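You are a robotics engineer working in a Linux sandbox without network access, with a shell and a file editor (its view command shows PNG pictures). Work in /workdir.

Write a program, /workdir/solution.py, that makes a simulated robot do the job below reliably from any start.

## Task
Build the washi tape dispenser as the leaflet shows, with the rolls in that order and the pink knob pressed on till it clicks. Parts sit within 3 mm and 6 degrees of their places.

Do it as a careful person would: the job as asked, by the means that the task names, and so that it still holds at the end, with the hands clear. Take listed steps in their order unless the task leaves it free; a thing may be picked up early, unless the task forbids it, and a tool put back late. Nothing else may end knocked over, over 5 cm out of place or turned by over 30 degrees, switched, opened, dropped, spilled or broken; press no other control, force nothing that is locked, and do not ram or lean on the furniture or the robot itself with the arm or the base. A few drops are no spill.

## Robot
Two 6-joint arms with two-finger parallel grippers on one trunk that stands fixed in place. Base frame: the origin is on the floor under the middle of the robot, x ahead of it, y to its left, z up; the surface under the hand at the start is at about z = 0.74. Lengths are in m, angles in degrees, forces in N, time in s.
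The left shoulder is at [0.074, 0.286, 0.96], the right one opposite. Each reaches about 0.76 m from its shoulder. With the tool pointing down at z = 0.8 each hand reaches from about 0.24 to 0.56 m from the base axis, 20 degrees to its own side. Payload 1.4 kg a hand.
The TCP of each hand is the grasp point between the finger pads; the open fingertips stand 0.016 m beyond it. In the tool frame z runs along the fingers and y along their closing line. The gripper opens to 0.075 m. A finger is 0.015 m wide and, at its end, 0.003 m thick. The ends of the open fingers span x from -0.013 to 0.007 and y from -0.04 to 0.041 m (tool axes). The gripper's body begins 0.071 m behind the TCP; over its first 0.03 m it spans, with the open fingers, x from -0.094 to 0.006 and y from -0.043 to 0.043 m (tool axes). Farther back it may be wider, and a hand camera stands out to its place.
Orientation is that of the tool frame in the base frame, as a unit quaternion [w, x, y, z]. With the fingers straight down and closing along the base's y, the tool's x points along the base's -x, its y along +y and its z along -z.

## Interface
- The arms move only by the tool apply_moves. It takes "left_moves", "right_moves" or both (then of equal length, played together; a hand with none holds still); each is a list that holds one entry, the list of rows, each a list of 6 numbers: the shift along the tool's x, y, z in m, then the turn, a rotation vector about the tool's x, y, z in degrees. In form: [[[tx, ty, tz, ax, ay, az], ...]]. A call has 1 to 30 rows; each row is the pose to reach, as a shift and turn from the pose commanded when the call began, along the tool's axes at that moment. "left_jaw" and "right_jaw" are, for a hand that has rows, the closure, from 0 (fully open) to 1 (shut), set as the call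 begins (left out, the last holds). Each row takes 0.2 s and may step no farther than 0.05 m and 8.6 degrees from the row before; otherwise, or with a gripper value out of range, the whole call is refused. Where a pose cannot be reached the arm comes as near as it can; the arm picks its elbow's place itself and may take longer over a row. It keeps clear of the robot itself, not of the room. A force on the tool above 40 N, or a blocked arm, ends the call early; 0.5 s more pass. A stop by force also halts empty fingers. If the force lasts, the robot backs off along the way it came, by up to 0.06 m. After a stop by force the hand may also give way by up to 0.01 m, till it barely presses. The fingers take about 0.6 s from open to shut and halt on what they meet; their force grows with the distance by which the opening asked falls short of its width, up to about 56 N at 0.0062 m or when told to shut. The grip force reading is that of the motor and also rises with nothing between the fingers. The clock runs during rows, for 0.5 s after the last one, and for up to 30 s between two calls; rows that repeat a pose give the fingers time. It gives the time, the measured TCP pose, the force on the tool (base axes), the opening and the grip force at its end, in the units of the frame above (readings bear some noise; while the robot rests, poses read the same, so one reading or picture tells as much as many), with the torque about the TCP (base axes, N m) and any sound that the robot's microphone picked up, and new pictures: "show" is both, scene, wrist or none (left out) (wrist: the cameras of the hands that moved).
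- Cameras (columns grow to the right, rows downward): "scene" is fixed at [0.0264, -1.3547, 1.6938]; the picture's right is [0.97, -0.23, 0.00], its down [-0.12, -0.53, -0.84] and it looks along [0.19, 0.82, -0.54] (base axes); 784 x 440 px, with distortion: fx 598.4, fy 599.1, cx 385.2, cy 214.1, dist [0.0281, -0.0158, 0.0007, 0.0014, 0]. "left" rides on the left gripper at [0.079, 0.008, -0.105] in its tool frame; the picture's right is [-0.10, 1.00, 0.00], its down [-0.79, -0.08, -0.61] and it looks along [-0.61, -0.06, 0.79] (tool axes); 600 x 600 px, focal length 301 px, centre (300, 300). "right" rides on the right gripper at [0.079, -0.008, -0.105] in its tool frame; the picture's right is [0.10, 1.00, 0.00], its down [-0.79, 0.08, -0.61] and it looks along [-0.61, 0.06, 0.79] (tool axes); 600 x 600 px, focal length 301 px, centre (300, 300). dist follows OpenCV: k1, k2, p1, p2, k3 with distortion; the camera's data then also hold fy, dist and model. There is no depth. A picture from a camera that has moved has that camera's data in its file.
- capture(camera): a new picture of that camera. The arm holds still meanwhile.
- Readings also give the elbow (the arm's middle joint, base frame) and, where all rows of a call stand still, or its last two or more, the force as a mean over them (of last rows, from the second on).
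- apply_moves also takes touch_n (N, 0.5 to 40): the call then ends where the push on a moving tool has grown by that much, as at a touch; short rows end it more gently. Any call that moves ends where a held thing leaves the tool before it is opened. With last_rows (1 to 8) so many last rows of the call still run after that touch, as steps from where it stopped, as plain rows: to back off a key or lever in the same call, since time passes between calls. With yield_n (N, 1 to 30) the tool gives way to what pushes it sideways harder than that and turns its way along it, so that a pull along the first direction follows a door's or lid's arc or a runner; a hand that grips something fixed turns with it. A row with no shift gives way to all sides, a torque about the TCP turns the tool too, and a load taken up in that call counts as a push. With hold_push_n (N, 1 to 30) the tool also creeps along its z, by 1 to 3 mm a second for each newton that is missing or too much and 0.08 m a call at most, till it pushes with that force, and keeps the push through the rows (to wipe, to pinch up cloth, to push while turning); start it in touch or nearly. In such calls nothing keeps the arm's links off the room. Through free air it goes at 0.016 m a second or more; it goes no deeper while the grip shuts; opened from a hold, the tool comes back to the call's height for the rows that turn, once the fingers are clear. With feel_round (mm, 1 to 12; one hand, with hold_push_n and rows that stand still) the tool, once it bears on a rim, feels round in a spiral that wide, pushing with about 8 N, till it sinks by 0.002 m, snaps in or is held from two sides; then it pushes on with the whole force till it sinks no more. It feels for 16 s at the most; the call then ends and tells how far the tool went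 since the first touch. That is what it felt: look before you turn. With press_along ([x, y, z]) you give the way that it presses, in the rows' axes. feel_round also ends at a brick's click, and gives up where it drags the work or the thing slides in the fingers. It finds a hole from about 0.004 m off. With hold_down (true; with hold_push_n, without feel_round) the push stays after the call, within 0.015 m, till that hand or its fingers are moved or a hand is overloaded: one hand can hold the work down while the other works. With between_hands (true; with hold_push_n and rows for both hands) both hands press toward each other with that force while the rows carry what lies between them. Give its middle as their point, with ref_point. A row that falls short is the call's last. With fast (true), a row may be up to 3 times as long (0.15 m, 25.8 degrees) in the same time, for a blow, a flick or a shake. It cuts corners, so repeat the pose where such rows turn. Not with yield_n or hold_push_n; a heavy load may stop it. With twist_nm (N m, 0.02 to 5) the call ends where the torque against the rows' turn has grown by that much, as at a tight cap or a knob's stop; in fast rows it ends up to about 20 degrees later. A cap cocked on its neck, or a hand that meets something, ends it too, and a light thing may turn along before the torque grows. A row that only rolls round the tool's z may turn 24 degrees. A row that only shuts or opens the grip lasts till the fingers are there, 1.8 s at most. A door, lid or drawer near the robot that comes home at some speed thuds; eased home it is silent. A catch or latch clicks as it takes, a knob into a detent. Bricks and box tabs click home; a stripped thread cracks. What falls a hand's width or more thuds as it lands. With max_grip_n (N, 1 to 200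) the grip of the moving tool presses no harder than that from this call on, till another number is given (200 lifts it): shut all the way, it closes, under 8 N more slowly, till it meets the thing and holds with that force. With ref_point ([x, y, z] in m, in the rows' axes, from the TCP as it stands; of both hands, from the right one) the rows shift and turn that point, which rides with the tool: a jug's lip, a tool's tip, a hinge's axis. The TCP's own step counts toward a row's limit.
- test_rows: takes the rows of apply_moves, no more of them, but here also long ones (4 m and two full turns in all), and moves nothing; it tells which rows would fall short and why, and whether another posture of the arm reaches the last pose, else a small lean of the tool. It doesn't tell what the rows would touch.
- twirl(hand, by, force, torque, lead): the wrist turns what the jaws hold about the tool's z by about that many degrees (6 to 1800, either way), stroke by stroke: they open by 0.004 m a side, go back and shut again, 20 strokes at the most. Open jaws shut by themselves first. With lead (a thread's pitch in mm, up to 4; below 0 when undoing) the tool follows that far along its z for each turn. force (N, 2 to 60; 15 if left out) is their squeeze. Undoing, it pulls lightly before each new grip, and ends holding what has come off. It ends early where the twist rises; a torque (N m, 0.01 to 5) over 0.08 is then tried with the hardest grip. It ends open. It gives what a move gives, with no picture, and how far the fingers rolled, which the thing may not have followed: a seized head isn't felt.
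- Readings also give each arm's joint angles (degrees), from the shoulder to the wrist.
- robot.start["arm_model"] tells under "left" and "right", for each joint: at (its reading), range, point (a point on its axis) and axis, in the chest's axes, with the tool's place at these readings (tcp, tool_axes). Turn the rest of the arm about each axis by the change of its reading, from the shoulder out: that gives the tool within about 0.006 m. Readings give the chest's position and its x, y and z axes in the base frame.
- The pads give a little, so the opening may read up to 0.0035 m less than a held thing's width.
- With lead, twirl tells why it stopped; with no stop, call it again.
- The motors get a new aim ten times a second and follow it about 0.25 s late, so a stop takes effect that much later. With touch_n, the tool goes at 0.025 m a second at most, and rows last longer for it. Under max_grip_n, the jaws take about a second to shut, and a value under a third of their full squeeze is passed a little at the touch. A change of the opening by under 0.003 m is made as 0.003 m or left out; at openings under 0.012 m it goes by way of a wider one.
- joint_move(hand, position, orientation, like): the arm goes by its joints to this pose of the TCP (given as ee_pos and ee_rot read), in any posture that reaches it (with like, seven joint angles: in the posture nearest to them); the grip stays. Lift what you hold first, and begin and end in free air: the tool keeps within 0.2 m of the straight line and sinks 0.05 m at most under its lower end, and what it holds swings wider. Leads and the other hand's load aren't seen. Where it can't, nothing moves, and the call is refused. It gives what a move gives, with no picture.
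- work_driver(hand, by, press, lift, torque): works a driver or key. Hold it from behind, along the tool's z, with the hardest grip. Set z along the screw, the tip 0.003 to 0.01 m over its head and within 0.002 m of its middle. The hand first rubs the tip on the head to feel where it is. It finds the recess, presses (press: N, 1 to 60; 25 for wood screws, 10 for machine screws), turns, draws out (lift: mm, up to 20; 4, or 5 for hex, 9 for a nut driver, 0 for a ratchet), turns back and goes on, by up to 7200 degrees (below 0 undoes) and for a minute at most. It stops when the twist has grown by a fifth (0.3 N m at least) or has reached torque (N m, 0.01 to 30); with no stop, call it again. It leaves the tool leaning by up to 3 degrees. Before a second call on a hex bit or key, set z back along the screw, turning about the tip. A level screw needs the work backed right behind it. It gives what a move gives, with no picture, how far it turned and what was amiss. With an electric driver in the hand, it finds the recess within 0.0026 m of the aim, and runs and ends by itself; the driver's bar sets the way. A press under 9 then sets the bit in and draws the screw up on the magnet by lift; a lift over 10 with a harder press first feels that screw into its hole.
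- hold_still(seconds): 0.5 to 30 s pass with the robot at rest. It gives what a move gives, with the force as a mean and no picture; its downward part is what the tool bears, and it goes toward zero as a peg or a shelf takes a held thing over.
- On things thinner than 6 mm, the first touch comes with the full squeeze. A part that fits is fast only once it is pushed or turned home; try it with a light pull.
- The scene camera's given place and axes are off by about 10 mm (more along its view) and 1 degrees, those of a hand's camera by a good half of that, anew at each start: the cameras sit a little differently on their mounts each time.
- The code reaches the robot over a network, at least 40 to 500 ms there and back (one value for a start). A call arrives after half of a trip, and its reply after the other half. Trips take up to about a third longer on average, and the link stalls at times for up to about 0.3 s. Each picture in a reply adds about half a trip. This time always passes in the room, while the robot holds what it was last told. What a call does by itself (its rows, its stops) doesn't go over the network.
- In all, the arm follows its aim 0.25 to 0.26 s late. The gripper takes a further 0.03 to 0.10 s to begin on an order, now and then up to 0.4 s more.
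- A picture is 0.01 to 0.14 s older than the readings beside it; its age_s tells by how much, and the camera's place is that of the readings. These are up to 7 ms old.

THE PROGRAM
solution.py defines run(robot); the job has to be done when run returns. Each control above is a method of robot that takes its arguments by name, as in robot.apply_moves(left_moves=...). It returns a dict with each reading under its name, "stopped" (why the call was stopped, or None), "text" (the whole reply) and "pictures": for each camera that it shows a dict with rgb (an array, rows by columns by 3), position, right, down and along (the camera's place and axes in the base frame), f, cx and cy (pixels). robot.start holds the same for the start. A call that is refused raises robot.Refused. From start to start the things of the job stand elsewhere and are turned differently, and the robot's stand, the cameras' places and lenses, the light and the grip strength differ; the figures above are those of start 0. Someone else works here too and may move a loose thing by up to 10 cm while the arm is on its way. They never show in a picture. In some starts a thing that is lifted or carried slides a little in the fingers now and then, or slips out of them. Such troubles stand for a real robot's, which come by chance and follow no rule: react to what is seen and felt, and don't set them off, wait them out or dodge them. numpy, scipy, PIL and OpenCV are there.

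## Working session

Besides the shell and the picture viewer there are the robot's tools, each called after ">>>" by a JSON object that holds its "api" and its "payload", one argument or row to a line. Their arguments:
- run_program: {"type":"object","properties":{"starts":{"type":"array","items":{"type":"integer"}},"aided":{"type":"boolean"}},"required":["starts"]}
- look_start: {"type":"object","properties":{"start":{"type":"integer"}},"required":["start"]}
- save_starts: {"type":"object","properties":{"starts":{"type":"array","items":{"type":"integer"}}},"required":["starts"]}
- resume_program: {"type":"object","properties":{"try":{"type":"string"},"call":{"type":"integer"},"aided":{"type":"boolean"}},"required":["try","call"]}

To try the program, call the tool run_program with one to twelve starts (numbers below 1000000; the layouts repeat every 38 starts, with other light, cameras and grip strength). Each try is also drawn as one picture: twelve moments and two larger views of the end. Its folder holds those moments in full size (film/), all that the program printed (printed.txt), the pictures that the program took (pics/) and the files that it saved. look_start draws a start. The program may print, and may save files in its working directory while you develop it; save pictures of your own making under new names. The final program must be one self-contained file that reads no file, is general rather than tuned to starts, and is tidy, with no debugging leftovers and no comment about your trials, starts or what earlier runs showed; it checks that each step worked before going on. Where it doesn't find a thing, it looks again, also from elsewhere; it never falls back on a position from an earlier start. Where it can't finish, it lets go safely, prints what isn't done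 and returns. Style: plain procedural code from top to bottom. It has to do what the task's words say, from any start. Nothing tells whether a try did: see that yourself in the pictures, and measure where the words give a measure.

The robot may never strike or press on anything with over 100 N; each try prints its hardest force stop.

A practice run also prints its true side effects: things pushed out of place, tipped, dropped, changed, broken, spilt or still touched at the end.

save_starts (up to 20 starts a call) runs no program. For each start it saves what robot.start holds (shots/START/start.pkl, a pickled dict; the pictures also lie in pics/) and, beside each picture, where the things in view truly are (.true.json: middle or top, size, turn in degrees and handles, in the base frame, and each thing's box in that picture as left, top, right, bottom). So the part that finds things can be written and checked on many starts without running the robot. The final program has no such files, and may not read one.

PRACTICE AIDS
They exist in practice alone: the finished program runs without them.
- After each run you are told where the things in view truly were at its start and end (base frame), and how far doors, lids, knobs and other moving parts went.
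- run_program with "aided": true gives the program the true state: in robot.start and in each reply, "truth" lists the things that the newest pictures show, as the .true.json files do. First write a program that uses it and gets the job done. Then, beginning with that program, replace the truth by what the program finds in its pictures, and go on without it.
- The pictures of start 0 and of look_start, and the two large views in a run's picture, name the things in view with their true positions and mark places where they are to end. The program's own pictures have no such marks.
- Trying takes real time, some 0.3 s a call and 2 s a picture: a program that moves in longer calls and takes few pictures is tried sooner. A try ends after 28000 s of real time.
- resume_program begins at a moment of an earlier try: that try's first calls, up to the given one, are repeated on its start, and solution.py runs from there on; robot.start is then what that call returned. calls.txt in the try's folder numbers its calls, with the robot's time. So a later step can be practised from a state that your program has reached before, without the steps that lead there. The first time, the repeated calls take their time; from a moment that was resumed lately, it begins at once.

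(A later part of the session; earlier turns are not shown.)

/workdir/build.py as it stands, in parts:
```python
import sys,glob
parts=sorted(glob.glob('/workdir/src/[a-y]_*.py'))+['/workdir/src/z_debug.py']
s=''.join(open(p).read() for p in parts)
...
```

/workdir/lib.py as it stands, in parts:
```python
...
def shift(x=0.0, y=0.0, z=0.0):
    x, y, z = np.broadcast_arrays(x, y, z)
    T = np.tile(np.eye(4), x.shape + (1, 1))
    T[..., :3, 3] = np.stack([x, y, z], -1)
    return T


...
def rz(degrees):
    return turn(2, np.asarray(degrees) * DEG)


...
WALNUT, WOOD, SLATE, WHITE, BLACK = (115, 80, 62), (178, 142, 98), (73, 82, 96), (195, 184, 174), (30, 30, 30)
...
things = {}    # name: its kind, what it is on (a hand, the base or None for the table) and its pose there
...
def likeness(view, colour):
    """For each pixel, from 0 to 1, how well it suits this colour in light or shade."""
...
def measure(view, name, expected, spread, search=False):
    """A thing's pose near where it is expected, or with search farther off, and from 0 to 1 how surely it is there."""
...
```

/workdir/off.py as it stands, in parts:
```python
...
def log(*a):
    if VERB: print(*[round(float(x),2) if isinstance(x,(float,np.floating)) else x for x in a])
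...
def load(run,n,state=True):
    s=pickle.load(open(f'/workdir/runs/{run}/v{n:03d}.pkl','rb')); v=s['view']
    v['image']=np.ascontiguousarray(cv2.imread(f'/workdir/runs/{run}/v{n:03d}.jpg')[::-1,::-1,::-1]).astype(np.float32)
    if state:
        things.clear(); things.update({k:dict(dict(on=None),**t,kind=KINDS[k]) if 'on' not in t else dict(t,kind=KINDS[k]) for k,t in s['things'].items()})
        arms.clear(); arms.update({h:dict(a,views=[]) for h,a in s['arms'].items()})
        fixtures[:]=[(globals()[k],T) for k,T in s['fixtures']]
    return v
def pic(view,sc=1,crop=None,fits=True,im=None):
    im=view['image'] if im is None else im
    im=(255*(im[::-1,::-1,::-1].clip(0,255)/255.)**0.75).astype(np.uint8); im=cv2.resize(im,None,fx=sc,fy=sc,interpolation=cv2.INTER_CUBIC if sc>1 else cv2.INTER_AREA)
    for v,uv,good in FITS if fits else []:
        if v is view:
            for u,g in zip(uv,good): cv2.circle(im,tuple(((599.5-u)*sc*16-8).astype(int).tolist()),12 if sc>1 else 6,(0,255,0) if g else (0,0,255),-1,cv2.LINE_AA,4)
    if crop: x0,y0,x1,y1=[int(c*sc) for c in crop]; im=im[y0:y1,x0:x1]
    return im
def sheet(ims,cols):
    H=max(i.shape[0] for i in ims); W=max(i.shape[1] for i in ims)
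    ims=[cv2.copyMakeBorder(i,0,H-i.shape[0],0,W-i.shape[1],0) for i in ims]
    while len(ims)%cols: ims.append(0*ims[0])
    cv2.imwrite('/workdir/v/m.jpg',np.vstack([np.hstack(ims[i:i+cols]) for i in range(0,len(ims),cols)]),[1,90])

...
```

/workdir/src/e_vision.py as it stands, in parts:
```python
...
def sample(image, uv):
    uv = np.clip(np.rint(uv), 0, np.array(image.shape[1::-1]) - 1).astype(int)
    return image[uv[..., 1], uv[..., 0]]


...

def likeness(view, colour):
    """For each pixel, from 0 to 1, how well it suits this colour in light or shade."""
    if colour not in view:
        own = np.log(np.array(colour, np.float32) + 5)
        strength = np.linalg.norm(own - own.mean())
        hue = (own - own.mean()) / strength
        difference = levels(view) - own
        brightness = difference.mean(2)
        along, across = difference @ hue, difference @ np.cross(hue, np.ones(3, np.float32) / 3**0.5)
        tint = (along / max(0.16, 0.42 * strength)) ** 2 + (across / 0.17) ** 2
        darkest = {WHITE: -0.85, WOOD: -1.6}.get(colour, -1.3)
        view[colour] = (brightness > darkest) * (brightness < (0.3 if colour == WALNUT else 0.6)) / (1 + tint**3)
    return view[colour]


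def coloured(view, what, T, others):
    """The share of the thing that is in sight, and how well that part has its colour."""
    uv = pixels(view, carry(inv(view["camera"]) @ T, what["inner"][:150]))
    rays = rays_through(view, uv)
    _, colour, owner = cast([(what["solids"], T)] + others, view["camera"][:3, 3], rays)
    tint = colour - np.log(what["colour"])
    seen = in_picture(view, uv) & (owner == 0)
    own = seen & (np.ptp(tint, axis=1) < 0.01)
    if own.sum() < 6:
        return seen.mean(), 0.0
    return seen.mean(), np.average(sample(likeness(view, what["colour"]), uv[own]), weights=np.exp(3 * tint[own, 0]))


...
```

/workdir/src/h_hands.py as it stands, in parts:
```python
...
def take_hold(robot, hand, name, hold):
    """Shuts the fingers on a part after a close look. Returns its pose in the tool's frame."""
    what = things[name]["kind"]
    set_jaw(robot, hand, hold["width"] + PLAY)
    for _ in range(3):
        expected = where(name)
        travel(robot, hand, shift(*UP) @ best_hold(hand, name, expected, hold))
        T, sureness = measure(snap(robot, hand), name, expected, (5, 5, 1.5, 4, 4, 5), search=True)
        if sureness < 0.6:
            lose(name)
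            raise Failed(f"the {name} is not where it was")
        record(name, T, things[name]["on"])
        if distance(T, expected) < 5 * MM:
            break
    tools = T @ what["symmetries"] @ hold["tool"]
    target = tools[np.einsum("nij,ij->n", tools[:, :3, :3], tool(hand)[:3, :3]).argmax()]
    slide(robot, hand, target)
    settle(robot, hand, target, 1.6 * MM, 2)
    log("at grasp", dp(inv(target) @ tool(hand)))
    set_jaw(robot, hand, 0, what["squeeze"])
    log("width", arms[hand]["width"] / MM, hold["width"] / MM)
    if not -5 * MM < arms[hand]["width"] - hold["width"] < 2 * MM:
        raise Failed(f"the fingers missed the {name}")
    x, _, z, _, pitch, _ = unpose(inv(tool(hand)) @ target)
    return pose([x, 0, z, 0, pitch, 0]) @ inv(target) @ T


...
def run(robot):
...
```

>>> {"api": "resume_program", "payload": {
  "try": "019_start0",
  "call": 227
}}

```text
start 0: the program ran to its end; ended at 819 s after 165 calls; force stops 0; side effects: none; picture: runs/027_start0/film.png
truly, at the start (base frame, m): dispenser cheek middle [0.29, 0.2, 0.773], turned -90.0 degrees; dispenser cheek middle [0.29, -0.14, 0.773], turned -90.0 degrees; patterned roll middle [0.322, -0.294, 0.753], turned 170.0 degrees; patterned roll middle [0.538, 0.149, 0.753], turned 106.0 degrees; patterned roll middle [0.514, -0.215, 0.753], turned -54.0 degrees; patterned roll middle [0.483, 0.283, 0.753], turned -63.0 degrees; patterned roll middle [0.497, -0.133, 0.753], turned -130.0 degrees; patterned roll middle [0.325, 0.295, 0.753], turned 110.0 degrees; dowel middle [0.263, 0.031, 0.767], turned 0.0 degrees; tear bar middle [0.382, 0.202, 0.762], turned 88.0 degrees; end knob middle [0.208, 0.025, 0.753], turned 154.0 degrees; taping board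 middle [0.38, 0.03, 0.751], turned -90.0 degrees; dispenser base middle [0.426, 0.03, 0.76], turned -90.0 degrees; tape dispenser leaflet middle [0.699, -0.06, 0.873], turned -86.0 degrees
truly, at the end (base frame, m): dispenser cheek middle [0.441, 0.104, 0.777], turned -90.0 degrees; dispenser cheek middle [0.441, -0.042, 0.777], turned -90.0 degrees; patterned roll middle [0.44, 0.083, 0.784], turned -1.0 degrees; patterned roll middle [0.441, 0.062, 0.784], turned 0.0 degrees; patterned roll middle [0.455, -0.261, 0.753], turned -53.0 degrees; patterned roll middle [0.44, 0.019, 0.784], turned 0.0 degrees; patterned roll middle [0.497, -0.133, 0.753], turned -130.0 degrees; patterned roll middle [0.325, 0.295, 0.753], turned 110.0 degrees; dowel middle [0.44, 0.035, 0.783], turned 0.0 degrees; tear bar middle [0.393, 0.03, 0.766], turned 90.0 degrees; end knob middle [0.44, -0.056, 0.783], turned 0.0 degrees; dispenser base middle [0.426, 0.03, 0.76], turned -90.0 degrees; taping board middle [0.38, 0.03, 0.751], turned -90.0 degrees; tape dispenser leaflet middle [0.699, -0.06, 0.873], turned -86.0 degrees
```

```bash
cd /workdir; cat runs/027_start0/log.txt | grep -v " base \|grip\|VIEW" | cut -c1-200 | head -90; cat runs/027_start0/printed.txt
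```

```text
[6 504s 7r] measure yellow 0.98 1.0 0.95 [-0.14 -0.07 -2.72] [-2.65 -0.37  0.06]
[6 504s 7r] spot yellow 0.98 [ 452.12 -258.28  753.56]
[6 504s 7r] plan dowel left 1 0.21 1.84 None
[10 514s 12r] measure dowel 0.89 1.0 0.97 [ 0.18 -0.    0.79] [-0.16 -1.52 -0.25]
[12 517s 13r] at grasp [ 0.15  1.18  0.47  0.09 -0.08  0.07]
[13 519s 15r] width 27.5 28.6
[16 526s 22r] still moving [-0.01 -0.18  0.46 -0.32  0.05  0.1 ]
[22 536s 31r] dowel at 0.16 [ -1.12 160.2   -0.64   0.05  -0.41   0.27] [ 0.3  0.7 -1. ]
[24 539s 35r] dowel at 0.14 [ -1.69 142.79  -0.77   0.09   0.03   0.12] [-0.4 -1.2 -0.1]
[26 543s 38r] dowel at 0.11 [ -0.94 111.44   0.06   0.28   0.33   0.08] [ 0.2  0.1 -0.8]
[28 546s 43r] dowel at 0.08 [-0.42 80.08 -1.43 -0.01 -0.13  0.22] [ 1.1 -0.2 -0.5]
[30 550s 46r] dowel at 0.05 [ 0.68 49.34 -1.74  0.41 -0.38 -0.12] [-0.9  0.3  1.1]
[32 553s 50r] dowel at 0.02 [ 0.44 22.75 -1.39  0.61 -0.47  0.12] [ 0.1  0.2 -0.1]
[34 556s 53r] dowel at 0.01 [-0.53 11.46 -0.94  0.32 -0.1   0.09] [-1.   0.2  1.1]
[36 559s 57r] dowel at -0.0 [-0.45 -0.7  -0.72  0.17 -0.16  0.09] [-0.4  2.3  1.5]
[38 562s 59r] STATE 38
[38 562s 59r] plan knob right 0 1.29 6.53 [ 310.   -285.    754.75  -90.     -0.     -0.  ]
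[42 574s 64r] measure knob 0.96 1.0 0.91 [ 1.01 -1.28  0.51] [ 1.04 -3.79  0.44]
[45 578s 67r] at grasp [ 0.06  0.06 -0.95  0.15  0.08 -0.06]
[46 581s 68r] width 27.3 28.5
[50 589s 74r] set down [-0.14  0.67  1.82  0.17  0.29 -0.17]
[52 592s 76r] plan knob right 6 0.47 2.32 None
[55 601s 81r] measure knob 1.0 1.0 0.85 [-0.7  -0.45  0.05] [ 1.6  -0.26 -0.2 ]
[56 602s 82r] at grasp [-0.1  -0.29  0.59 -0.19 -0.19  0.23]
[57 605s 83r] width 27.5 28.5
[72 635s 107r] peg 0.46 [ 1.14  0.48 -0.04  0.01  0.    0.01]
[76 642s 116r] peck 0.0 0.0 [ 4.37 -9.09  0.85] 0.9
[80 649s 124r] peck 0.0 0.5 [ 0.45 -8.4  -0.15] 0.93
[84 656s 132r] peck 0.0 -0.5 [ 1.99 -8.26 -0.4 ] 1.38
[88 662s 141r] peck 0.0 1.5 [ 2.08 -2.7   1.14] 1.52
[89 665s 145r] push 8 [1.33 1.42 1.21] [-0.5  6.9  0.4] [-0.1 -7.1  1.3]
[90 668s 148r] push 12 [0.8  2.23 1.31] [-0.3  9.9  0. ] [ -0.1 -10.1   1.3]
[91 670s 152r] push 16 [0.71 3.14 1.6 ] [ 0.3 13.6 -0.2] [  0.  -14.1   2.6]
[92 672s 155r] TEXT left ['heard: snap']
[92 672s 155r] TEXT right ['heard: snap']
[92 672s 155r] push 20 [0.49 5.16 2.48] [ 0.1 16.9  0.2] [  0.6 -19.2   2.2]
[97 683s 167r] STATE 97
[97 683s 168r] plan bar left 14 0.12 0.58 None
[101 694s 173r] measure bar 0.72 1.0 0.51 [0.29 0.66 0.36] [-2.08 -0.75  0.75]
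[101 694s 173r] FAILED the bar is not where it was
[108 706s 179r] measure bar 0.89 1.0 0.97 [ 0.34 -1.11 -0.65] [-2.42  1.9  -0.99]
[108 706s 179r] spot bar 0.89 [371.77 208.15 759.01]
[108 706s 179r] plan bar left 14 0.11 0.58 None
[111 714s 183r] measure bar 0.66 1.0 0.62 [ 0.05  0.61 -0.18] [ 0.73 -0.2   0.42]
[111 714s 183r] FAILED the bar is not where it was
[118 726s 188r] measure bar 0.9 1.0 0.95 [ 0.12 -1.23 -0.67] [-1.32  0.86 -0.97]
[118 726s 188r] spot bar 0.9 [372.39 208.29 759.03]
[118 726s 188r] plan bar left 14 0.11 0.58 None
[121 733s 192r] measure bar 0.7 1.0 0.57 [ 0.59  0.64 -0.18] [-0.02 -0.32  0.68]
[121 733s 192r] FAILED the bar is not where it was
[128 745s 200r] measure bar 0.93 1.0 0.9 [ 0.13 -1.06 -0.83] [-0.16 -0.4  -0.89]
[128 745s 200r] spot bar 0.93 [372.18 208.56 759.11]
[128 745s 200r] plan bar left 14 0.11 0.58 None
[131 752s 204r] measure bar 0.73 1.0 0.57 [ 0.35  0.12 -0.03] [ 0.36 -0.55  0.33]
[131 752s 204r] FAILED the bar is not where it was
[138 764s 210r] measure bar 0.93 1.0 0.95 [ 0.2  -1.1  -0.71] [-0.8  -0.26 -0.92]
[138 764s 210r] spot bar 0.93 [371.96 208.01 759.08]
[138 764s 210r] plan bar left 14 0.11 0.58 None
[141 771s 214r] measure bar 0.74 1.0 0.57 [ 0.04  0.76 -0.1 ] [0.17 0.08 0.37]
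[141 771s 214r] FAILED the bar is not where it was
[148 784s 221r] measure bar 0.9 1.0 0.96 [-0.08 -1.09 -0.83] [-1.26 -0.97 -0.87]
[148 784s 221r] spot bar 0.9 [371.95 208.28 759.13]
[148 784s 221r] plan bar left 14 0.11 0.58 None
[151 791s 225r] measure bar 0.84 1.0 0.57 [0.42 0.03 0.06] [ 0.54 -0.24  0.38]
[152 793s 226r] at grasp [-0.26 -1.01  0.55  0.05 -0.15 -0.17]
[153 795s 229r] width 13.2 14.0
[160 810s 245r] down bar 0.0 [ 0.47 -0.52 -0.04] [-0.4  0.5  0.5]
[163 815s 250r] measure bar 0.9 1.0 0.49 [-0.43 -0.58 -0.13] [ 0.05 -0.63 -1.11]
[163 815s 250r] seated bar 0.63 [ 0.04 -0.63 -1.11 -0.44 -0.58 -0.13]
[163 815s 250r] STATE 163
[165 819s 255r] 4.67 [421.04  35.57 746.65  -0.28   0.14   0.71]
```

```bash
cd /workdir && grep -B1 "measure bar" runs/027_start0/log.txt | grep VIEW | tr '\n' ' '; python3 - <<'E'
exec(open('off.py').read())
import re
L=open('runs/027_start0/log.txt').read().split('\n')
ns=[int(L[i-1].split('VIEW')[1].split()[0]) for i,l in enumerate(L) if 'measure bar' in l and 'VIEW' in L[i-1]]
ims=[]
for n in (ns[2],ns[1]):
    v=load('027_start0',n); T=things['bar']['pose'] if things['bar']['pose'] is not None else shift(.372,.208,.759)@rz(-2)
    VERB=True; T,s=measure(v,'bar',T,(5,5,1.5,4,4,5)); ims.append(pic(v,1.2)); ims.append(pic(v,1.2,fits=False,im=np.repeat(255*likeness(v,WHITE)[...,None],3,2)))
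sheet(ims,2)
E
```

```text
[101 694s 173r] VIEW 18 left [108 706s 179r] VIEW 19 left [111 714s 183r] VIEW 20 left [118 726s 188r] VIEW 21 left [121 733s 192r] VIEW 22 left [128 745s 200r] VIEW 23 left [131 752s 204r] VIEW 24 left [138 764s 210r] VIEW 25 left [141 771s 214r] VIEW 26 left [148 784s 221r] VIEW 27 left [151 791s 225r] VIEW 28 left measure bar 0.66 1.0 0.6 [ 0.05  0.73 -0.19] [ 0.7  -0.17  0.43]
measure bar 0.86 1.0 0.97 [ 1.   -1.27  1.63] [-0.1   0.03 -0.26]
```

View /workdir/v/m.jpg

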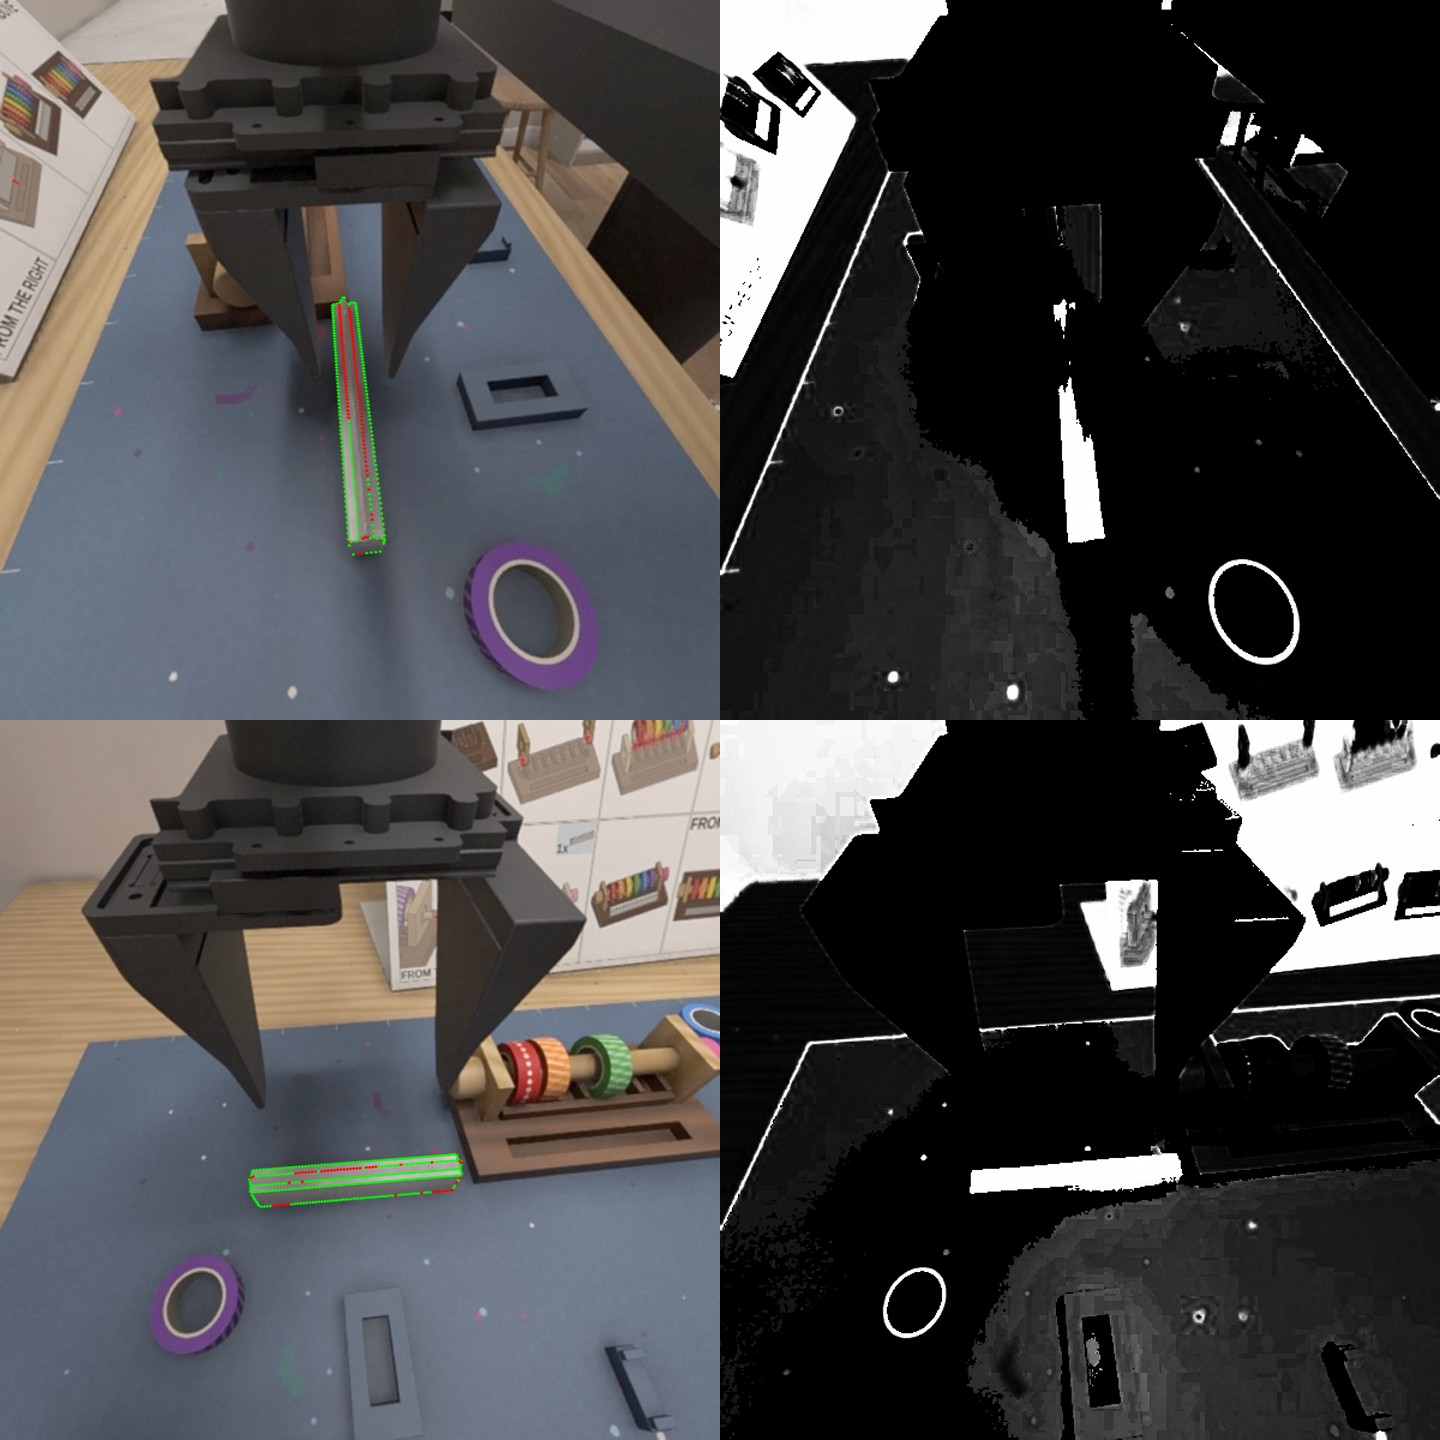

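```bash
cd /workdir && cat > ed.py <<'E'
def sub(p,a,b,new):
    p='/workdir/src/'+p; s=open(p).read(); i=s.index(a); j=s.index(b,i) if b else len(s)
    open(p,'w').write(s[:i]+new+s[j:])
def rep(p,a,new,n=1):
    p='/workdir/src/'+p; s=open(p).read(); assert s.count(a)==n,(p,a,s.count(a)); open(p,'w').write(s.replace(a,new))
A,B,C,D,E,F,G,H='a_math.py b_shapes.py c_parts.py d_world.py e_vision.py f_survey.py g_plan.py h_hands.py'.split()
E
python3 - <<'E'
exec(open('ed.py').read())
rep(E,'''def likeness(view, colour):
    """For each pixel, from 0 to 1, how well it suits this colour in light or shade."""
    if colour not in view:''','''def likeness(view, colour, shade=0.0):
    """For each pixel, from 0 to 1, how well it suits this colour; shade lets darker pixels pass."""
    if (colour, shade) not in view:''')
rep(E,'''.get(colour, -1.3)
        view[colour] =''','''.get(colour, -1.3) - shade
        view[colour, shade] =''')
rep(E,'    return view[colour]\n','    return view[colour, shade]\n')
rep(E,'sample(likeness(view, what["colour"]), uv[own])','sample(likeness(view, what["colour"], 0.6), uv[own])')
rep(H,'if sureness < 0.6:','if sureness < 0.55:')
E
python3 build.py; python3 - <<'E'
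exec(open('off.py').read())
VERB=True
for n in (18,20,22,28):
    v=load('027_start0',n); T,s=measure(v,'bar',things['bar']['pose'],(5,5,1.5,4,4,5),True)
    T,s=measure(v,'bar',shift(.04,.0)@things['bar']['pose'],(5,5,1.5,4,4,5),True)
E
cat > lg.sh <<'E'
#!/bin/bash
# lg.sh run... : short digest
for r in "$@"; do for d in /workdir/runs/${r}_*; do echo "== $(basename $d) $(tail -1 $d/log.txt | cut -c1-22)"; grep "FAILED\|GAVE\|TEXT" $d/log.txt | cut -c1-170 | head -${N:-14}; echo "downs: $(grep ' down ' $d/log.txt | grep -v 'set down' | awk '{printf "%s ", substr($5,1,3)}') pecks $(grep -c peck $d/log.txt) dowel $(grep -c 'dowel at' $d/log.txt)"; cat $d/printed.txt | tail -5; done; done
E
chmod +x lg.sh
```

```text
measure bar 0.71 1.0 0.99 [0.36 0.49 0.36] [-2.04 -0.69  0.84]
measure bar 0.08 0.97 0.08 [ 0.15 -0.47 -1.86] [-0.91  0.02  0.05]
measure bar 0.66 1.0 0.99 [ 0.05  0.73 -0.19] [ 0.7  -0.17  0.43]
measure bar 0.13 0.96 0.09 [ 0.47 -2.69  1.48] [-6.78  0.08  0.08]
measure bar 0.69 1.0 1.0 [ 0.55  1.06 -0.18] [-0.11 -0.34  0.63]
measure bar 0.14 0.89 0.07 [ 0.06  0.12 -2.59] [-9.03  0.12 -0.17]
measure bar 0.85 1.0 1.0 [0.41 0.04 0.06] [ 0.53 -0.26  0.33]
measure bar 0.12 0.97 0.06 [ 0.39  1.53 -0.15] [ 0.73 -0.01 -0.01]
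```

>>> {"api": "run_program", "payload": {
  "starts": [1,2,3,4,5,6]
}}

```text
start 1: the program ran to its end; ended at 763 s after 371 calls; force stops 0; side effects: none; picture: runs/028_start1/film.png
truly, at the start (base frame, m): dispenser cheek middle [0.39, 0.25, 0.773], turned -90.0 degrees; dispenser cheek middle [0.39, -0.09, 0.773], turned -90.0 degrees; patterned roll middle [0.325, -0.256, 0.753], turned 31.0 degrees; patterned roll middle [0.428, 0.192, 0.753], turned 81.0 degrees; patterned roll middle [0.399, -0.15, 0.753], turned -178.0 degrees; patterned roll middle [0.373, 0.323, 0.753], turned 53.0 degrees; patterned roll middle [0.571, -0.187, 0.753], turned 29.0 degrees; patterned roll middle [0.545, 0.399, 0.753], turned 166.0 degrees; dowel middle [0.363, 0.081, 0.767], turned 0.0 degrees; tear bar middle [0.425, 0.08, 0.762], turned -90.0 degrees; end knob middle [0.631, 0.005, 0.755], turned 28.0 degrees; taping board middle [0.48, 0.08, 0.751], turned -90.0 degrees; dispenser base middle [0.526, 0.08, 0.76], turned -90.0 degrees
truly, at the end (base frame, m): dispenser cheek middle [0.54, 0.153, 0.777], turned -90.0 degrees; dispenser cheek middle [0.541, 0.007, 0.777], turned -90.0 degrees; patterned roll middle [0.54, 0.132, 0.784], turned 179.0 degrees; patterned roll middle [0.541, 0.111, 0.784], turned -2.0 degrees; patterned roll middle [0.541, 0.09, 0.784], turned 180.0 degrees; patterned roll middle [0.541, 0.069, 0.784], turned 178.0 degrees; patterned roll middle [0.54, 0.049, 0.784], turned -2.0 degrees; patterned roll middle [0.54, 0.028, 0.784], turned -1.0 degrees; dowel middle [0.541, 0.084, 0.784], turned 0.0 degrees; tear bar middle [0.493, 0.08, 0.766], turned -90.0 degrees; end knob middle [0.541, -0.008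, 0.783], turned 180.0 degrees

start 2: the program ran to its end; ended at 799 s after 461 calls; force stops 0; side effects: none; picture: runs/028_start2/film.png
truly, at the start (base frame, m): dispenser cheek middle [0.34, 0.25, 0.773], turned -90.0 degrees; dispenser cheek middle [0.34, -0.09, 0.773], turned -90.0 degrees; patterned roll middle [0.561, -0.058, 0.753], turned 104.0 degrees; patterned roll middle [0.257, 0.302, 0.752], turned -168.0 degrees; patterned roll middle [0.43, -0.076, 0.753], turned 86.0 degrees; patterned roll middle [0.463, 0.445, 0.753], turned 80.0 degrees; patterned roll middle [0.577, 0.204, 0.753], turned 180.0 degrees; patterned roll middle [0.541, 0.404, 0.753], turned 176.0 degrees; dowel middle [0.313, 0.081, 0.767], turned 0.0 degrees; tear bar middle [0.375, 0.08, 0.762], turned -90.0 degrees; end knob middle [0.57, -0.213, 0.755], turned 129.0 degrees; taping board middle [0.43, 0.08, 0.751], turned -90.0 degrees; dispenser base middle [0.476, 0.08, 0.76], turned -90.0 degrees
truly, at the end (base frame, m): dispenser cheek middle [0.49, 0.153, 0.777], turned -90.0 degrees; dispenser cheek middle [0.49, 0.007, 0.777], turned -90.0 degrees; patterned roll middle [0.49, 0.132, 0.785], turned 179.0 degrees; patterned roll middle [0.489, 0.111, 0.784], turned -1.0 degrees; patterned roll middle [0.49, 0.09, 0.784], turned 0.0 degrees; patterned roll middle [0.64, -0.085, 0.762], turned 176.0 degrees; patterned roll middle [0.577, 0.204, 0.753], turned 180.0 degrees; patterned roll middle [0.541, 0.404, 0.753], turned 176.0 degrees; dowel middle [0.313, 0.081, 0.767], turned 0.0 degrees; tear bar middle [0.375, 0.08, 0.762], turned -90.0 degrees; end knob middle [0.57, -0.213, 0.755], turned 130.0 degrees
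Stopped, as the green is not in sight. Not in place: green, blue, purple, dowel, knob, bar

start 3: the program ran to its end; ended at 863 s after 457 calls; force stops 0; side effects: none; picture: runs/028_start3/film.png
truly, at the start (base frame, m): dispenser cheek middle [0.39, 0.15, 0.773], turned -90.0 degrees; dispenser cheek middle [0.39, -0.19, 0.773], turned -90.0 degrees; patterned roll middle [0.627, -0.295, 0.753], turned -110.0 degrees; patterned roll middle [0.553, 0.132, 0.753], turned -96.0 degrees; patterned roll middle [0.448, -0.328, 0.753], turned -94.0 degrees; patterned roll middle [0.617, 0.205, 0.753], turned -177.0 degrees; patterned roll middle [0.466, -0.176, 0.753], turned -29.0 degrees; patterned roll middle [0.639, 0.091, 0.753], turned -7.0 degrees; dowel middle [0.363, -0.019, 0.767], turned 0.0 degrees; tear bar middle [0.535, -0.192, 0.762], turned -100.0 degrees; end knob middle [0.373, -0.325, 0.755], turned -177.0 degrees; taping board middle [0.48, -0.02, 0.751], turned -90.0 degrees; dispenser base middle [0.526, -0.02, 0.76], turned -90.0 degrees
truly, at the end (base frame, m): dispenser cheek middle [0.541, 0.053, 0.777], turned -90.0 degrees; dispenser cheek middle [0.541, -0.093, 0.777], turned -90.0 degrees; patterned roll middle [0.54, 0.032, 0.784], turned -1.0 degrees; patterned roll middle [0.54, 0.012, 0.784], turned -1.0 degrees; patterned roll middle [0.542, -0.01, 0.784], turned 179.0 degrees; patterned roll middle [0.542, -0.031, 0.784], turned -1.0 degrees; patterned roll middle [0.542, -0.052, 0.784], turned 179.0 degrees; patterned roll middle [0.541, -0.072, 0.784], turned -180.0 degrees; dowel middle [0.542, -0.016, 0.783], turned 0.0 degrees; tear bar middle [0.494, -0.02, 0.766], turned -90.0 degrees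; end knob middle [0.542, -0.107, 0.783], turned 0.0 degrees

start 4: the program ran to its end; ended at 440 s after 231 calls; force stops 0; side effects: none; picture: runs/028_start4/film.png
truly, at the start (base frame, m): dispenser cheek middle [0.44, 0.1, 0.773], turned -90.0 degrees; dispenser cheek middle [0.44, -0.24, 0.773], turned -90.0 degrees; patterned roll middle [0.516, -0.343, 0.753], turned -116.0 degrees; patterned roll middle [0.408, 0.255, 0.753], turned -117.0 degrees; patterned roll middle [0.634, -0.395, 0.753], turned 175.0 degrees; patterned roll middle [0.636, 0.288, 0.753], turned -84.0 degrees; patterned roll middle [0.674, -0.057, 0.753], turned 143.0 degrees; patterned roll middle [0.37, 0.134, 0.753], turned -157.0 degrees; dowel middle [0.413, -0.069, 0.767], turned 0.0 degrees; tear bar middle [0.373, -0.319, 0.762], turned 51.0 degrees; end knob middle [0.366, -0.083, 0.755], turned -178.0 degrees
truly, at the end (base frame, m): dispenser cheek middle [0.59, 0.003, 0.777], turned -91.0 degrees; dispenser cheek middle [0.59, -0.143, 0.777], turned -91.0 degrees; patterned roll middle [0.591, -0.018, 0.784], turned 179.0 degrees; patterned roll middle [0.589, -0.038, 0.784], turned -2.0 degrees; patterned roll middle [0.59, -0.059, 0.784], turned -1.0 degrees; patterned roll middle [0.591, -0.08, 0.784], turned 0.0 degrees; patterned roll middle [0.674, -0.057, 0.753], turned 143.0 degrees; dowel middle [0.413, -0.069, 0.767], turned 0.0 degrees; tear bar middle [0.373, -0.319, 0.762], turned 51.0 degrees; end knob middle [0.366, -0.083, 0.755], turned -178.0 degrees
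Stopped, as no grasp within reach. Not in place: blue, purple, dowel, knob, bar

start 5: the program ran to its end; ended at 922 s after 525 calls; force stops 0; side effects: none; picture: runs/028_start5/film.png
truly, at the start (base frame, m): dispenser cheek middle [0.29, 0.3, 0.773], turned -90.0 degrees; dispenser cheek middle [0.29, -0.04, 0.773], turned -90.0 degrees; patterned roll middle [0.205, -0.135, 0.752], turned -87.0 degrees; patterned roll middle [0.413, 0.368, 0.753], turned 81.0 degrees; patterned roll middle [0.516, -0.04, 0.753], turned -37.0 degrees; patterned roll middle [0.519, 0.238, 0.753], turned -10.0 degrees; patterned roll middle [0.538, -0.146, 0.753], turned -120.0 degrees; patterned roll middle [0.53, 0.408, 0.753], turned -114.0 degrees; dowel middle [0.263, 0.131, 0.767], turned 0.0 degrees; tear bar middle [0.325, 0.13, 0.762], turned -90.0 degrees; end knob middle [0.294, -0.134, 0.755], turned -105.0 degrees; taping board middle [0.38, 0.13, 0.751], turned -90.0 degrees; dispenser base middle [0.426, 0.13, 0.76], turned -90.0 degrees; tape dispenser leaflet middle [0.67, 0.115, 0.873], turned -91.0 degrees
truly, at the end (base frame, m): dispenser cheek middle [0.441, 0.203, 0.777], turned -90.0 degrees; dispenser cheek middle [0.442, 0.058, 0.777], turned -90.0 degrees; patterned roll middle [0.442, 0.183, 0.784], turned 0.0 degrees; patterned roll middle [0.441, 0.161, 0.785], turned -1.0 degrees; patterned roll middle [0.441, 0.141, 0.784], turned 178.0 degrees; patterned roll middle [0.442, 0.12, 0.784], turned 178.0 degrees; patterned roll middle [0.442, 0.099, 0.784], turned 178.0 degrees; patterned roll middle [0.442, 0.078, 0.784], turned 0.0 degrees; dowel middle [0.442, 0.135, 0.784], turned -179.0 degrees; tear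 bar middle [0.394, 0.13, 0.766], turned -90.0 degrees; end knob middle [0.442, 0.043, 0.783], turned -179.0 degrees; taping board middle [0.38, 0.13, 0.751], turned -90.0 degrees; dispenser base middle [0.427, 0.13, 0.76], turned -90.0 degrees

start 6: the program ran to its end; ended at 1506 s after 933 calls; force stops 0; side effects: washi knob is still touched; picture: runs/028_start6/film.png
truly, at the start (base frame, m): dispenser cheek middle [0.29, 0.15, 0.773], turned -90.0 degrees; dispenser cheek middle [0.29, -0.19, 0.773], turned -90.0 degrees; patterned roll middle [0.463, -0.35, 0.753], turned -159.0 degrees; patterned roll middle [0.496, 0.136, 0.753], turned -124.0 degrees; patterned roll middle [0.354, -0.262, 0.753], turned -111.0 degrees; patterned roll middle [0.502, 0.322, 0.753], turned -45.0 degrees; patterned roll middle [0.523, -0.154, 0.753], turned -111.0 degrees; patterned roll middle [0.241, 0.214, 0.753], turned -170.0 degrees; dowel middle [0.263, -0.019, 0.767], turned 0.0 degrees; tear bar middle [0.192, 0.006, 0.747], turned -91.0 degrees; end knob middle [0.235, -0.181, 0.755], turned -90.0 degrees; taping board middle [0.38, -0.02, 0.751], turned -90.0 degrees; dispenser base middle [0.426, -0.02, 0.76], turned -90.0 degrees
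truly, at the end (base frame, m): dispenser cheek middle [0.439, 0.054, 0.777], turned -89.0 degrees; dispenser cheek middle [0.44, -0.092, 0.777], turned -90.0 degrees; patterned roll middle [0.438, 0.033, 0.784], turned 0.0 degrees; patterned roll middle [0.439, 0.012, 0.784], turned -1.0 degrees; patterned roll middle [0.439, -0.009, 0.784], turned 0.0 degrees; patterned roll middle [0.438, -0.03, 0.785], turned 0.0 degrees; patterned roll middle [0.439, -0.051, 0.784], turned -179.0 degrees; patterned roll middle [0.439, -0.072, 0.784], turned 1.0 degrees; dowel middle [0.441, -0.003, 0.783], turned -179.0 degrees; tear bar middle [0.192, 0.006, 0.747], turned -91.0 degrees; end knob middle [0.279, -0.465, 0.959], turned 24.0 degrees
Stopped, as stopped while pressing: stopped in row 7 (left hand): the arm was blocked; the commanded pose is now the measured one. Not in place: knob, bar
```

```bash
cd /workdir; ./lg.sh 028 029 030 031 032 033
```

```text
== 028_start1 [366 755s 728r] STATE 
[115 243s 248r] TEXT right ['heard: thud', 'stopped in row 5 (right hand): the held thing left the tool; the commanded pose is now the measured one']
[115 243s 248r] FAILED the orange slipped out of the fingers
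[164 354s 343r] TEXT right ['stopped in row 8 (right hand): the held thing left the tool; the commanded pose is now the measured one']
[164 354s 343r] FAILED the yellow slipped out of the fingers
[345 714s 688r] TEXT left ['heard: snap']
[345 714s 688r] TEXT right ['heard: snap']
downs: lef rig red ora yel gre blu blu pur bar  pecks 1 dowel 8
== 028_start2 [458 796s 671r] GAVE U
[101 190s 204r] TEXT left ['stopped in row 6 (left hand): the held thing left the tool; the commanded pose is now the measured one']
[101 190s 204r] FAILED the red slipped out of the fingers
[203 393s 398r] TEXT right ['stopped in row 7 (right hand): the held thing left the tool; the commanded pose is now the measured one']
[203 393s 398r] FAILED the green slipped out of the fingers
[220 421s 415r] FAILED the green is not where it was
[251 472s 450r] FAILED the green is not in sight
[278 514s 477r] FAILED the green is not in sight
[305 557s 508r] FAILED the green is not in sight
[332 600s 541r] FAILED the green is not in sight
[358 646s 577r] FAILED the green is not where it was
[387 690s 603r] FAILED the green is not in sight
[405 717s 621r] FAILED the green is not where it was
[432 757s 648r] FAILED the green is not in sight
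[458 796s 671r] FAILED the green is not in sight
downs: lef rig red ora yel  pecks 0 dowel 0
Stopped, as the green is not in sight. Not in place: green, blue, purple, dowel, knob, bar
== 028_start3 [452 854s 930r] STATE 
[424 799s 871r] TEXT left ['heard: snap']
[424 799s 871r] TEXT right ['heard: snap']
downs: lef rig red ora yel gre blu pur bar bar  pecks 24 dowel 8
== 028_start4 [228 403s 424r] GAVE U
[148 294s 309r] FAILED the yellow is not where it was
[206 403s 398r] FAILED no grasp within reach
[208 403s 401r] FAILED no grasp within reach
[210 403s 403r] FAILED no grasp within reach
[212 403s 405r] FAILED no grasp within reach
[214 403s 408r] FAILED no grasp within reach
[216 403s 410r] FAILED no grasp within reach
[218 403s 412r] FAILED no grasp within reach
[220 403s 415r] FAILED no grasp within reach
[222 403s 417r] FAILED no grasp within reach
[224 403s 419r] FAILED no grasp within reach
[226 403s 422r] FAILED no grasp within reach
[228 403s 424r] FAILED no grasp within reach
[228 403s 424r] GAVE UP no grasp within reach
downs: lef rig rig red ora yel gre  pecks 0 dowel 0
Stopped, as no grasp within reach. Not in place: blue, purple, dowel, knob, bar
== 028_start5 [520 914s 913r] STATE 
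[96 190s 187r] FAILED no clear way
[266 511s 502r] FAILED the arm fell short
[285 540s 534r] FAILED the arm fell short
[303 567s 560r] FAILED the arm fell short
[321 597s 593r] FAILED the arm fell short
[339 626s 620r] FAILED the arm fell short
[358 655s 649r] FAILED the arm fell short
[378 685s 678r] FAILED the arm fell short
[396 713s 707r] FAILED the arm fell short
[415 742s 735r] FAILED the arm fell short
[497 873s 873r] TEXT left ['heard: snap']
[497 873s 873r] TEXT right ['heard: snap']
downs: lef rig red ora yel gre blu pur bar  pecks 1 dowel 8
== 028_start6 [926 1494s 1678r] GAVE
[139 248s 295r] FAILED the left cheek does not go in
[231 403s 440r] TEXT left ['stopped in row 6 (left hand): the held thing left the tool; the commanded pose is now the measured one']
[231 403s 440r] FAILED the orange slipped out of the fingers
[301 530s 573r] FAILED the green is not where it was
[432 750s 777r] TEXT right ['stopped in row 9 (right hand): the held thing left the tool; the commanded pose is now the measured one']
[432 750s 777r] FAILED the knob slipped out of the fingers
[575 950s 1051r] FAILED the knob does not click on
[616 1015s 1126r] TEXT left ['stopped in row 7 (left hand): the arm was blocked; the commanded pose is now the measured one']
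[616 1015s 1126r] TEXT right ['stopped in row 7 (left hand): the arm was blocked; the commanded pose is now the measured one']
[616 1015s 1126r] FAILED stopped while pressing: stopped in row 7 (left hand): the arm was blocked; the commanded pose is now the measured one
[661 1083s 1215r] TEXT left ['stopped in row 7 (left hand): the arm was blocked; the commanded pose is now the measured one']
[661 1083s 1215r] TEXT right ['stopped in row 7 (left hand): the arm was blocked; the commanded pose is now the measured one']
[661 1083s 1215r] FAILED stopped while pressing: stopped in row 7 (left hand): the arm was blocked; the commanded pose is now the measured one
[705 1152s 1306r] TEXT left ['stopped in row 7 (left hand): the arm was blocked (hand on something outside); the commanded pose is now the measured one']
downs: lef lef lef lef lef lef lef lef lef lef lef lef lef rig red ora yel yel gre gre blu pur  pecks 34 dowel 9
Stopped, as stopped while pressing: stopped in row 7 (left hand): the arm was blocked; the commanded pose is now the measured one. Not in place: knob, bar
== 029_* 
downs:  pecks  dowel 
== 030_* 
downs:  pecks  dowel 
== 031_* 
downs:  pecks  dowel 
== 032_* 
downs:  pecks  dowel 
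== 033_* 
downs:  pecks  dowel tail: cannot open '/workdir/runs/029_*/log.txt' for reading: No such file or directory
grep: /workdir/runs/029_*/log.txt: No such file or directory
grep: /workdir/runs/029_*/log.txt: No such file or directory
grep: /workdir/runs/029_*/log.txt: No such file or directory
grep: /workdir/runs/029_*/log.txt: No such file or directory
cat: '/workdir/runs/029_*/printed.txt': No such file or directory
tail: cannot open '/workdir/runs/030_*/log.txt' for reading: No such file or directory
grep: /workdir/runs/030_*/log.txt: No such file or directory
grep: /workdir/runs/030_*/log.txt: No such file or directory
grep: /workdir/runs/030_*/log.txt: No such file or directory
grep: /workdir/runs/030_*/log.txt: No such file or directory
cat: '/workdir/runs/030_*/printed.txt': No such file or directory
tail: cannot open '/workdir/runs/031_*/log.txt' for reading: No such file or directory
grep: /workdir/runs/031_*/log.txt: No such file or directory
grep: /workdir/runs/031_*/log.txt: No such file or directory
grep: /workdir/runs/031_*/log.txt: No such file or directory
grep: /workdir/runs/031_*/log.txt: No such file or directory
cat: '/workdir/runs/031_*/printed.txt': No such file or directory
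tail: cannot open '/workdir/runs/032_*/log.txt' for reading: No such file or directory
grep: /workdir/runs/032_*/log.txt: No such file or directory
grep: /workdir/runs/032_*/log.txt: No such file or directory
grep: /workdir/runs/032_*/log.txt: No such file or directory
grep: /workdir/runs/032_*/log.txt: No such file or directory
cat: '/workdir/runs/032_*/printed.txt': No such file or directory
tail: cannot open '/workdir/runs/033_*/log.txt' for reading: No such file or directory
grep: /workdir/runs/033_*/log.txt: No such file or directory
grep: /workdir/runs/033_*/log.txt: No such file or directory
grep: /workdir/runs/033_*/log.txt: No such file or directory
grep: /workdir/runs/033_*/log.txt: No such file or directory
cat: '/workdir/runs/033_*/printed.txt': No such file or directory
```

```bash
cd /workdir && sed -n '/plan green/,$p' runs/028_start2/log.txt | cut -c1-150 | head -60
```

```text
[180 347s 364r] plan green left 0 0.54 3.84 [ 295.  -210.   768.5    0.     0.    30. ]
[184 358s 370r] VIEW 54 left
[184 358s 370r] measure green 1.0 1.0 1.0 [-0.09  0.2   0.06] [-2.49 -0.12  2.03]
[185 359s 371r] at grasp [ 0.26 -0.48  0.43  0.09  0.04 -0.25]
[186 362s 373r] width 44.1 45.0
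[190 372s 381r] VIEW 55 left
[190 372s 381r] grip green 0.81 [ 0.36  0.01  0.11  0.46 -0.77  0.33]
[190 372s 381r] grip wide green 0.81 [ 0.38  0.    0.1   0.44 -0.9   0.31]
[191 373s 382r] set down [-1.27 -2.32  2.95 -0.63 -0.1  -0.36]
[193 375s 384r] plan green right 9 0.03 0.11 None
[197 384s 389r] VIEW 56 right
[197 384s 389r] measure green 0.8 1.0 0.69 [ 1.26 -2.9  -0.27] [-6.48 -2.5  -0.16]
[199 386s 391r] VIEW 57 right
[199 386s 391r] measure green 0.81 1.0 0.66 [0.1  0.16 0.56] [ 0.14  0.03 -0.1 ]
[200 388s 392r] at grasp [-0.54  0.26  0.31  0.22  0.05 -0.32]
[201 390s 394r] width 14.7 15.0
[203 393s 398r] TEXT right ['stopped in row 7 (right hand): the held thing left the tool; the commanded pose is now the measured one']
[203 393s 398r] FAILED the green slipped out of the fingers
[208 399s 402r] VIEW 58 right
[208 399s 402r] measure green 0.45 1.0 0.42 [-0.09 -0.    6.02] [ 2.03 -1.23 -0.09]
[208 399s 402r] measure green 0.43 1.0 0.4 [-2.38 -0.51  5.11] [ 2.73 -1.97 -0.81]
[208 399s 402r] spot green 0.55 None
[210 403s 405r] VIEW 59 right
[210 403s 405r] measure green 0.27 1.0 0.17 [-0.12  0.   -2.21] [-0.54  6.15 -0.05]
[210 403s 405r] spot green 0.55 None
[212 407s 408r] VIEW 60 right
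[214 410s 409r] VIEW 61 right
[216 412s 411r] VIEW 62 right
[216 412s 411r] measure green 0.44 1.0 0.34 [-0.13 -0.   -2.35] [10.94 -2.93  0.12]
[216 412s 411r] measure green 0.56 1.0 0.38 [-9.8   0.65  6.83] [ 6.44 -3.53  1.05]
[216 412s 411r] measure green 0.43 1.0 0.15 [-0.04  0.01  6.78] [ 1.43 -5.59  0.  ]
[216 412s 411r] measure green 0.59 1.0 0.36 [-0.12  0.   -3.43] [0.98 4.17 0.01]
[216 412s 411r] measure green 0.76 1.0 0.4 [-5.91  1.2  -8.55] [ 0.83  1.55 -0.11]
[216 412s 411r] spot green 0.6 [576.67 -78.92 768.39]
[216 412s 411r] plan green left 9 0.1 0.05 None
[220 421s 415r] VIEW 63 left
[220 421s 415r] measure green 0.37 1.0 0.49 [ 4.81 -1.07 -5.03] [ 1.24 -0.69 -0.63]
[220 421s 415r] FAILED the green is not where it was
[228 435s 423r] VIEW 64 right
[228 435s 423r] measure green 0.23 1.0 0.38 [ 0.06 -0.01  3.61] [ 0.11 -0.56 -0.03]
[228 435s 423r] spot green 0.55 None
[230 439s 426r] still moving [-0.06  0.3  -0.59  0.5   0.2   0.14]
[231 440s 427r] VIEW 65 right
[231 440s 427r] spot green 0.55 None
[233 444s 430r] VIEW 66 right
[235 447s 432r] VIEW 67 right
[237 450s 434r] VIEW 68 right
[237 450s 434r] measure green 0.38 1.0 0.44 [-0.   -0.   -0.61] [1.1  4.42 0.01]
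[237 450s 434r] measure green 0.48 1.0 0.4 [-5.71 -2.97 -3.59] [2.97 3.31 1.2 ]
[237 450s 434r] measure green 0.5 1.0 0.38 [-0.09  0.01 10.01] [ 7.53 -0.75  0.13]
[237 450s 434r] measure green 0.61 1.0 0.32 [-9.83  0.17  5.86] [ 7.11 -3.91  1.18]
[237 450s 434r] spot green 0.55 None
[242 460s 439r] still moving [-0.02 -0.25  0.54 -0.44  0.12  0.09]
[243 460s 440r] VIEW 69 left
[243 460s 440r] spot green 0.55 None
[245 463s 443r] VIEW 70 left
[245 463s 443r] measure green 0.44 1.0 0.38 [ 0.07 -0.02  2.84] [ 1.64 -0.8  -0.05]
[245 463s 443r] measure green 0.41 1.0 0.36 [-5.15  1.32  6.89] [ 4.9  -2.97 -1.05]
[245 463s 443r] spot green 0.55 None
[247 466s 446r] VIEW 71 left
```

```bash
cd /workdir && python3 show.py 028_start2 3 0.8 58r 59r 62r 63r 68r 70r
```

```text
(no output)
```

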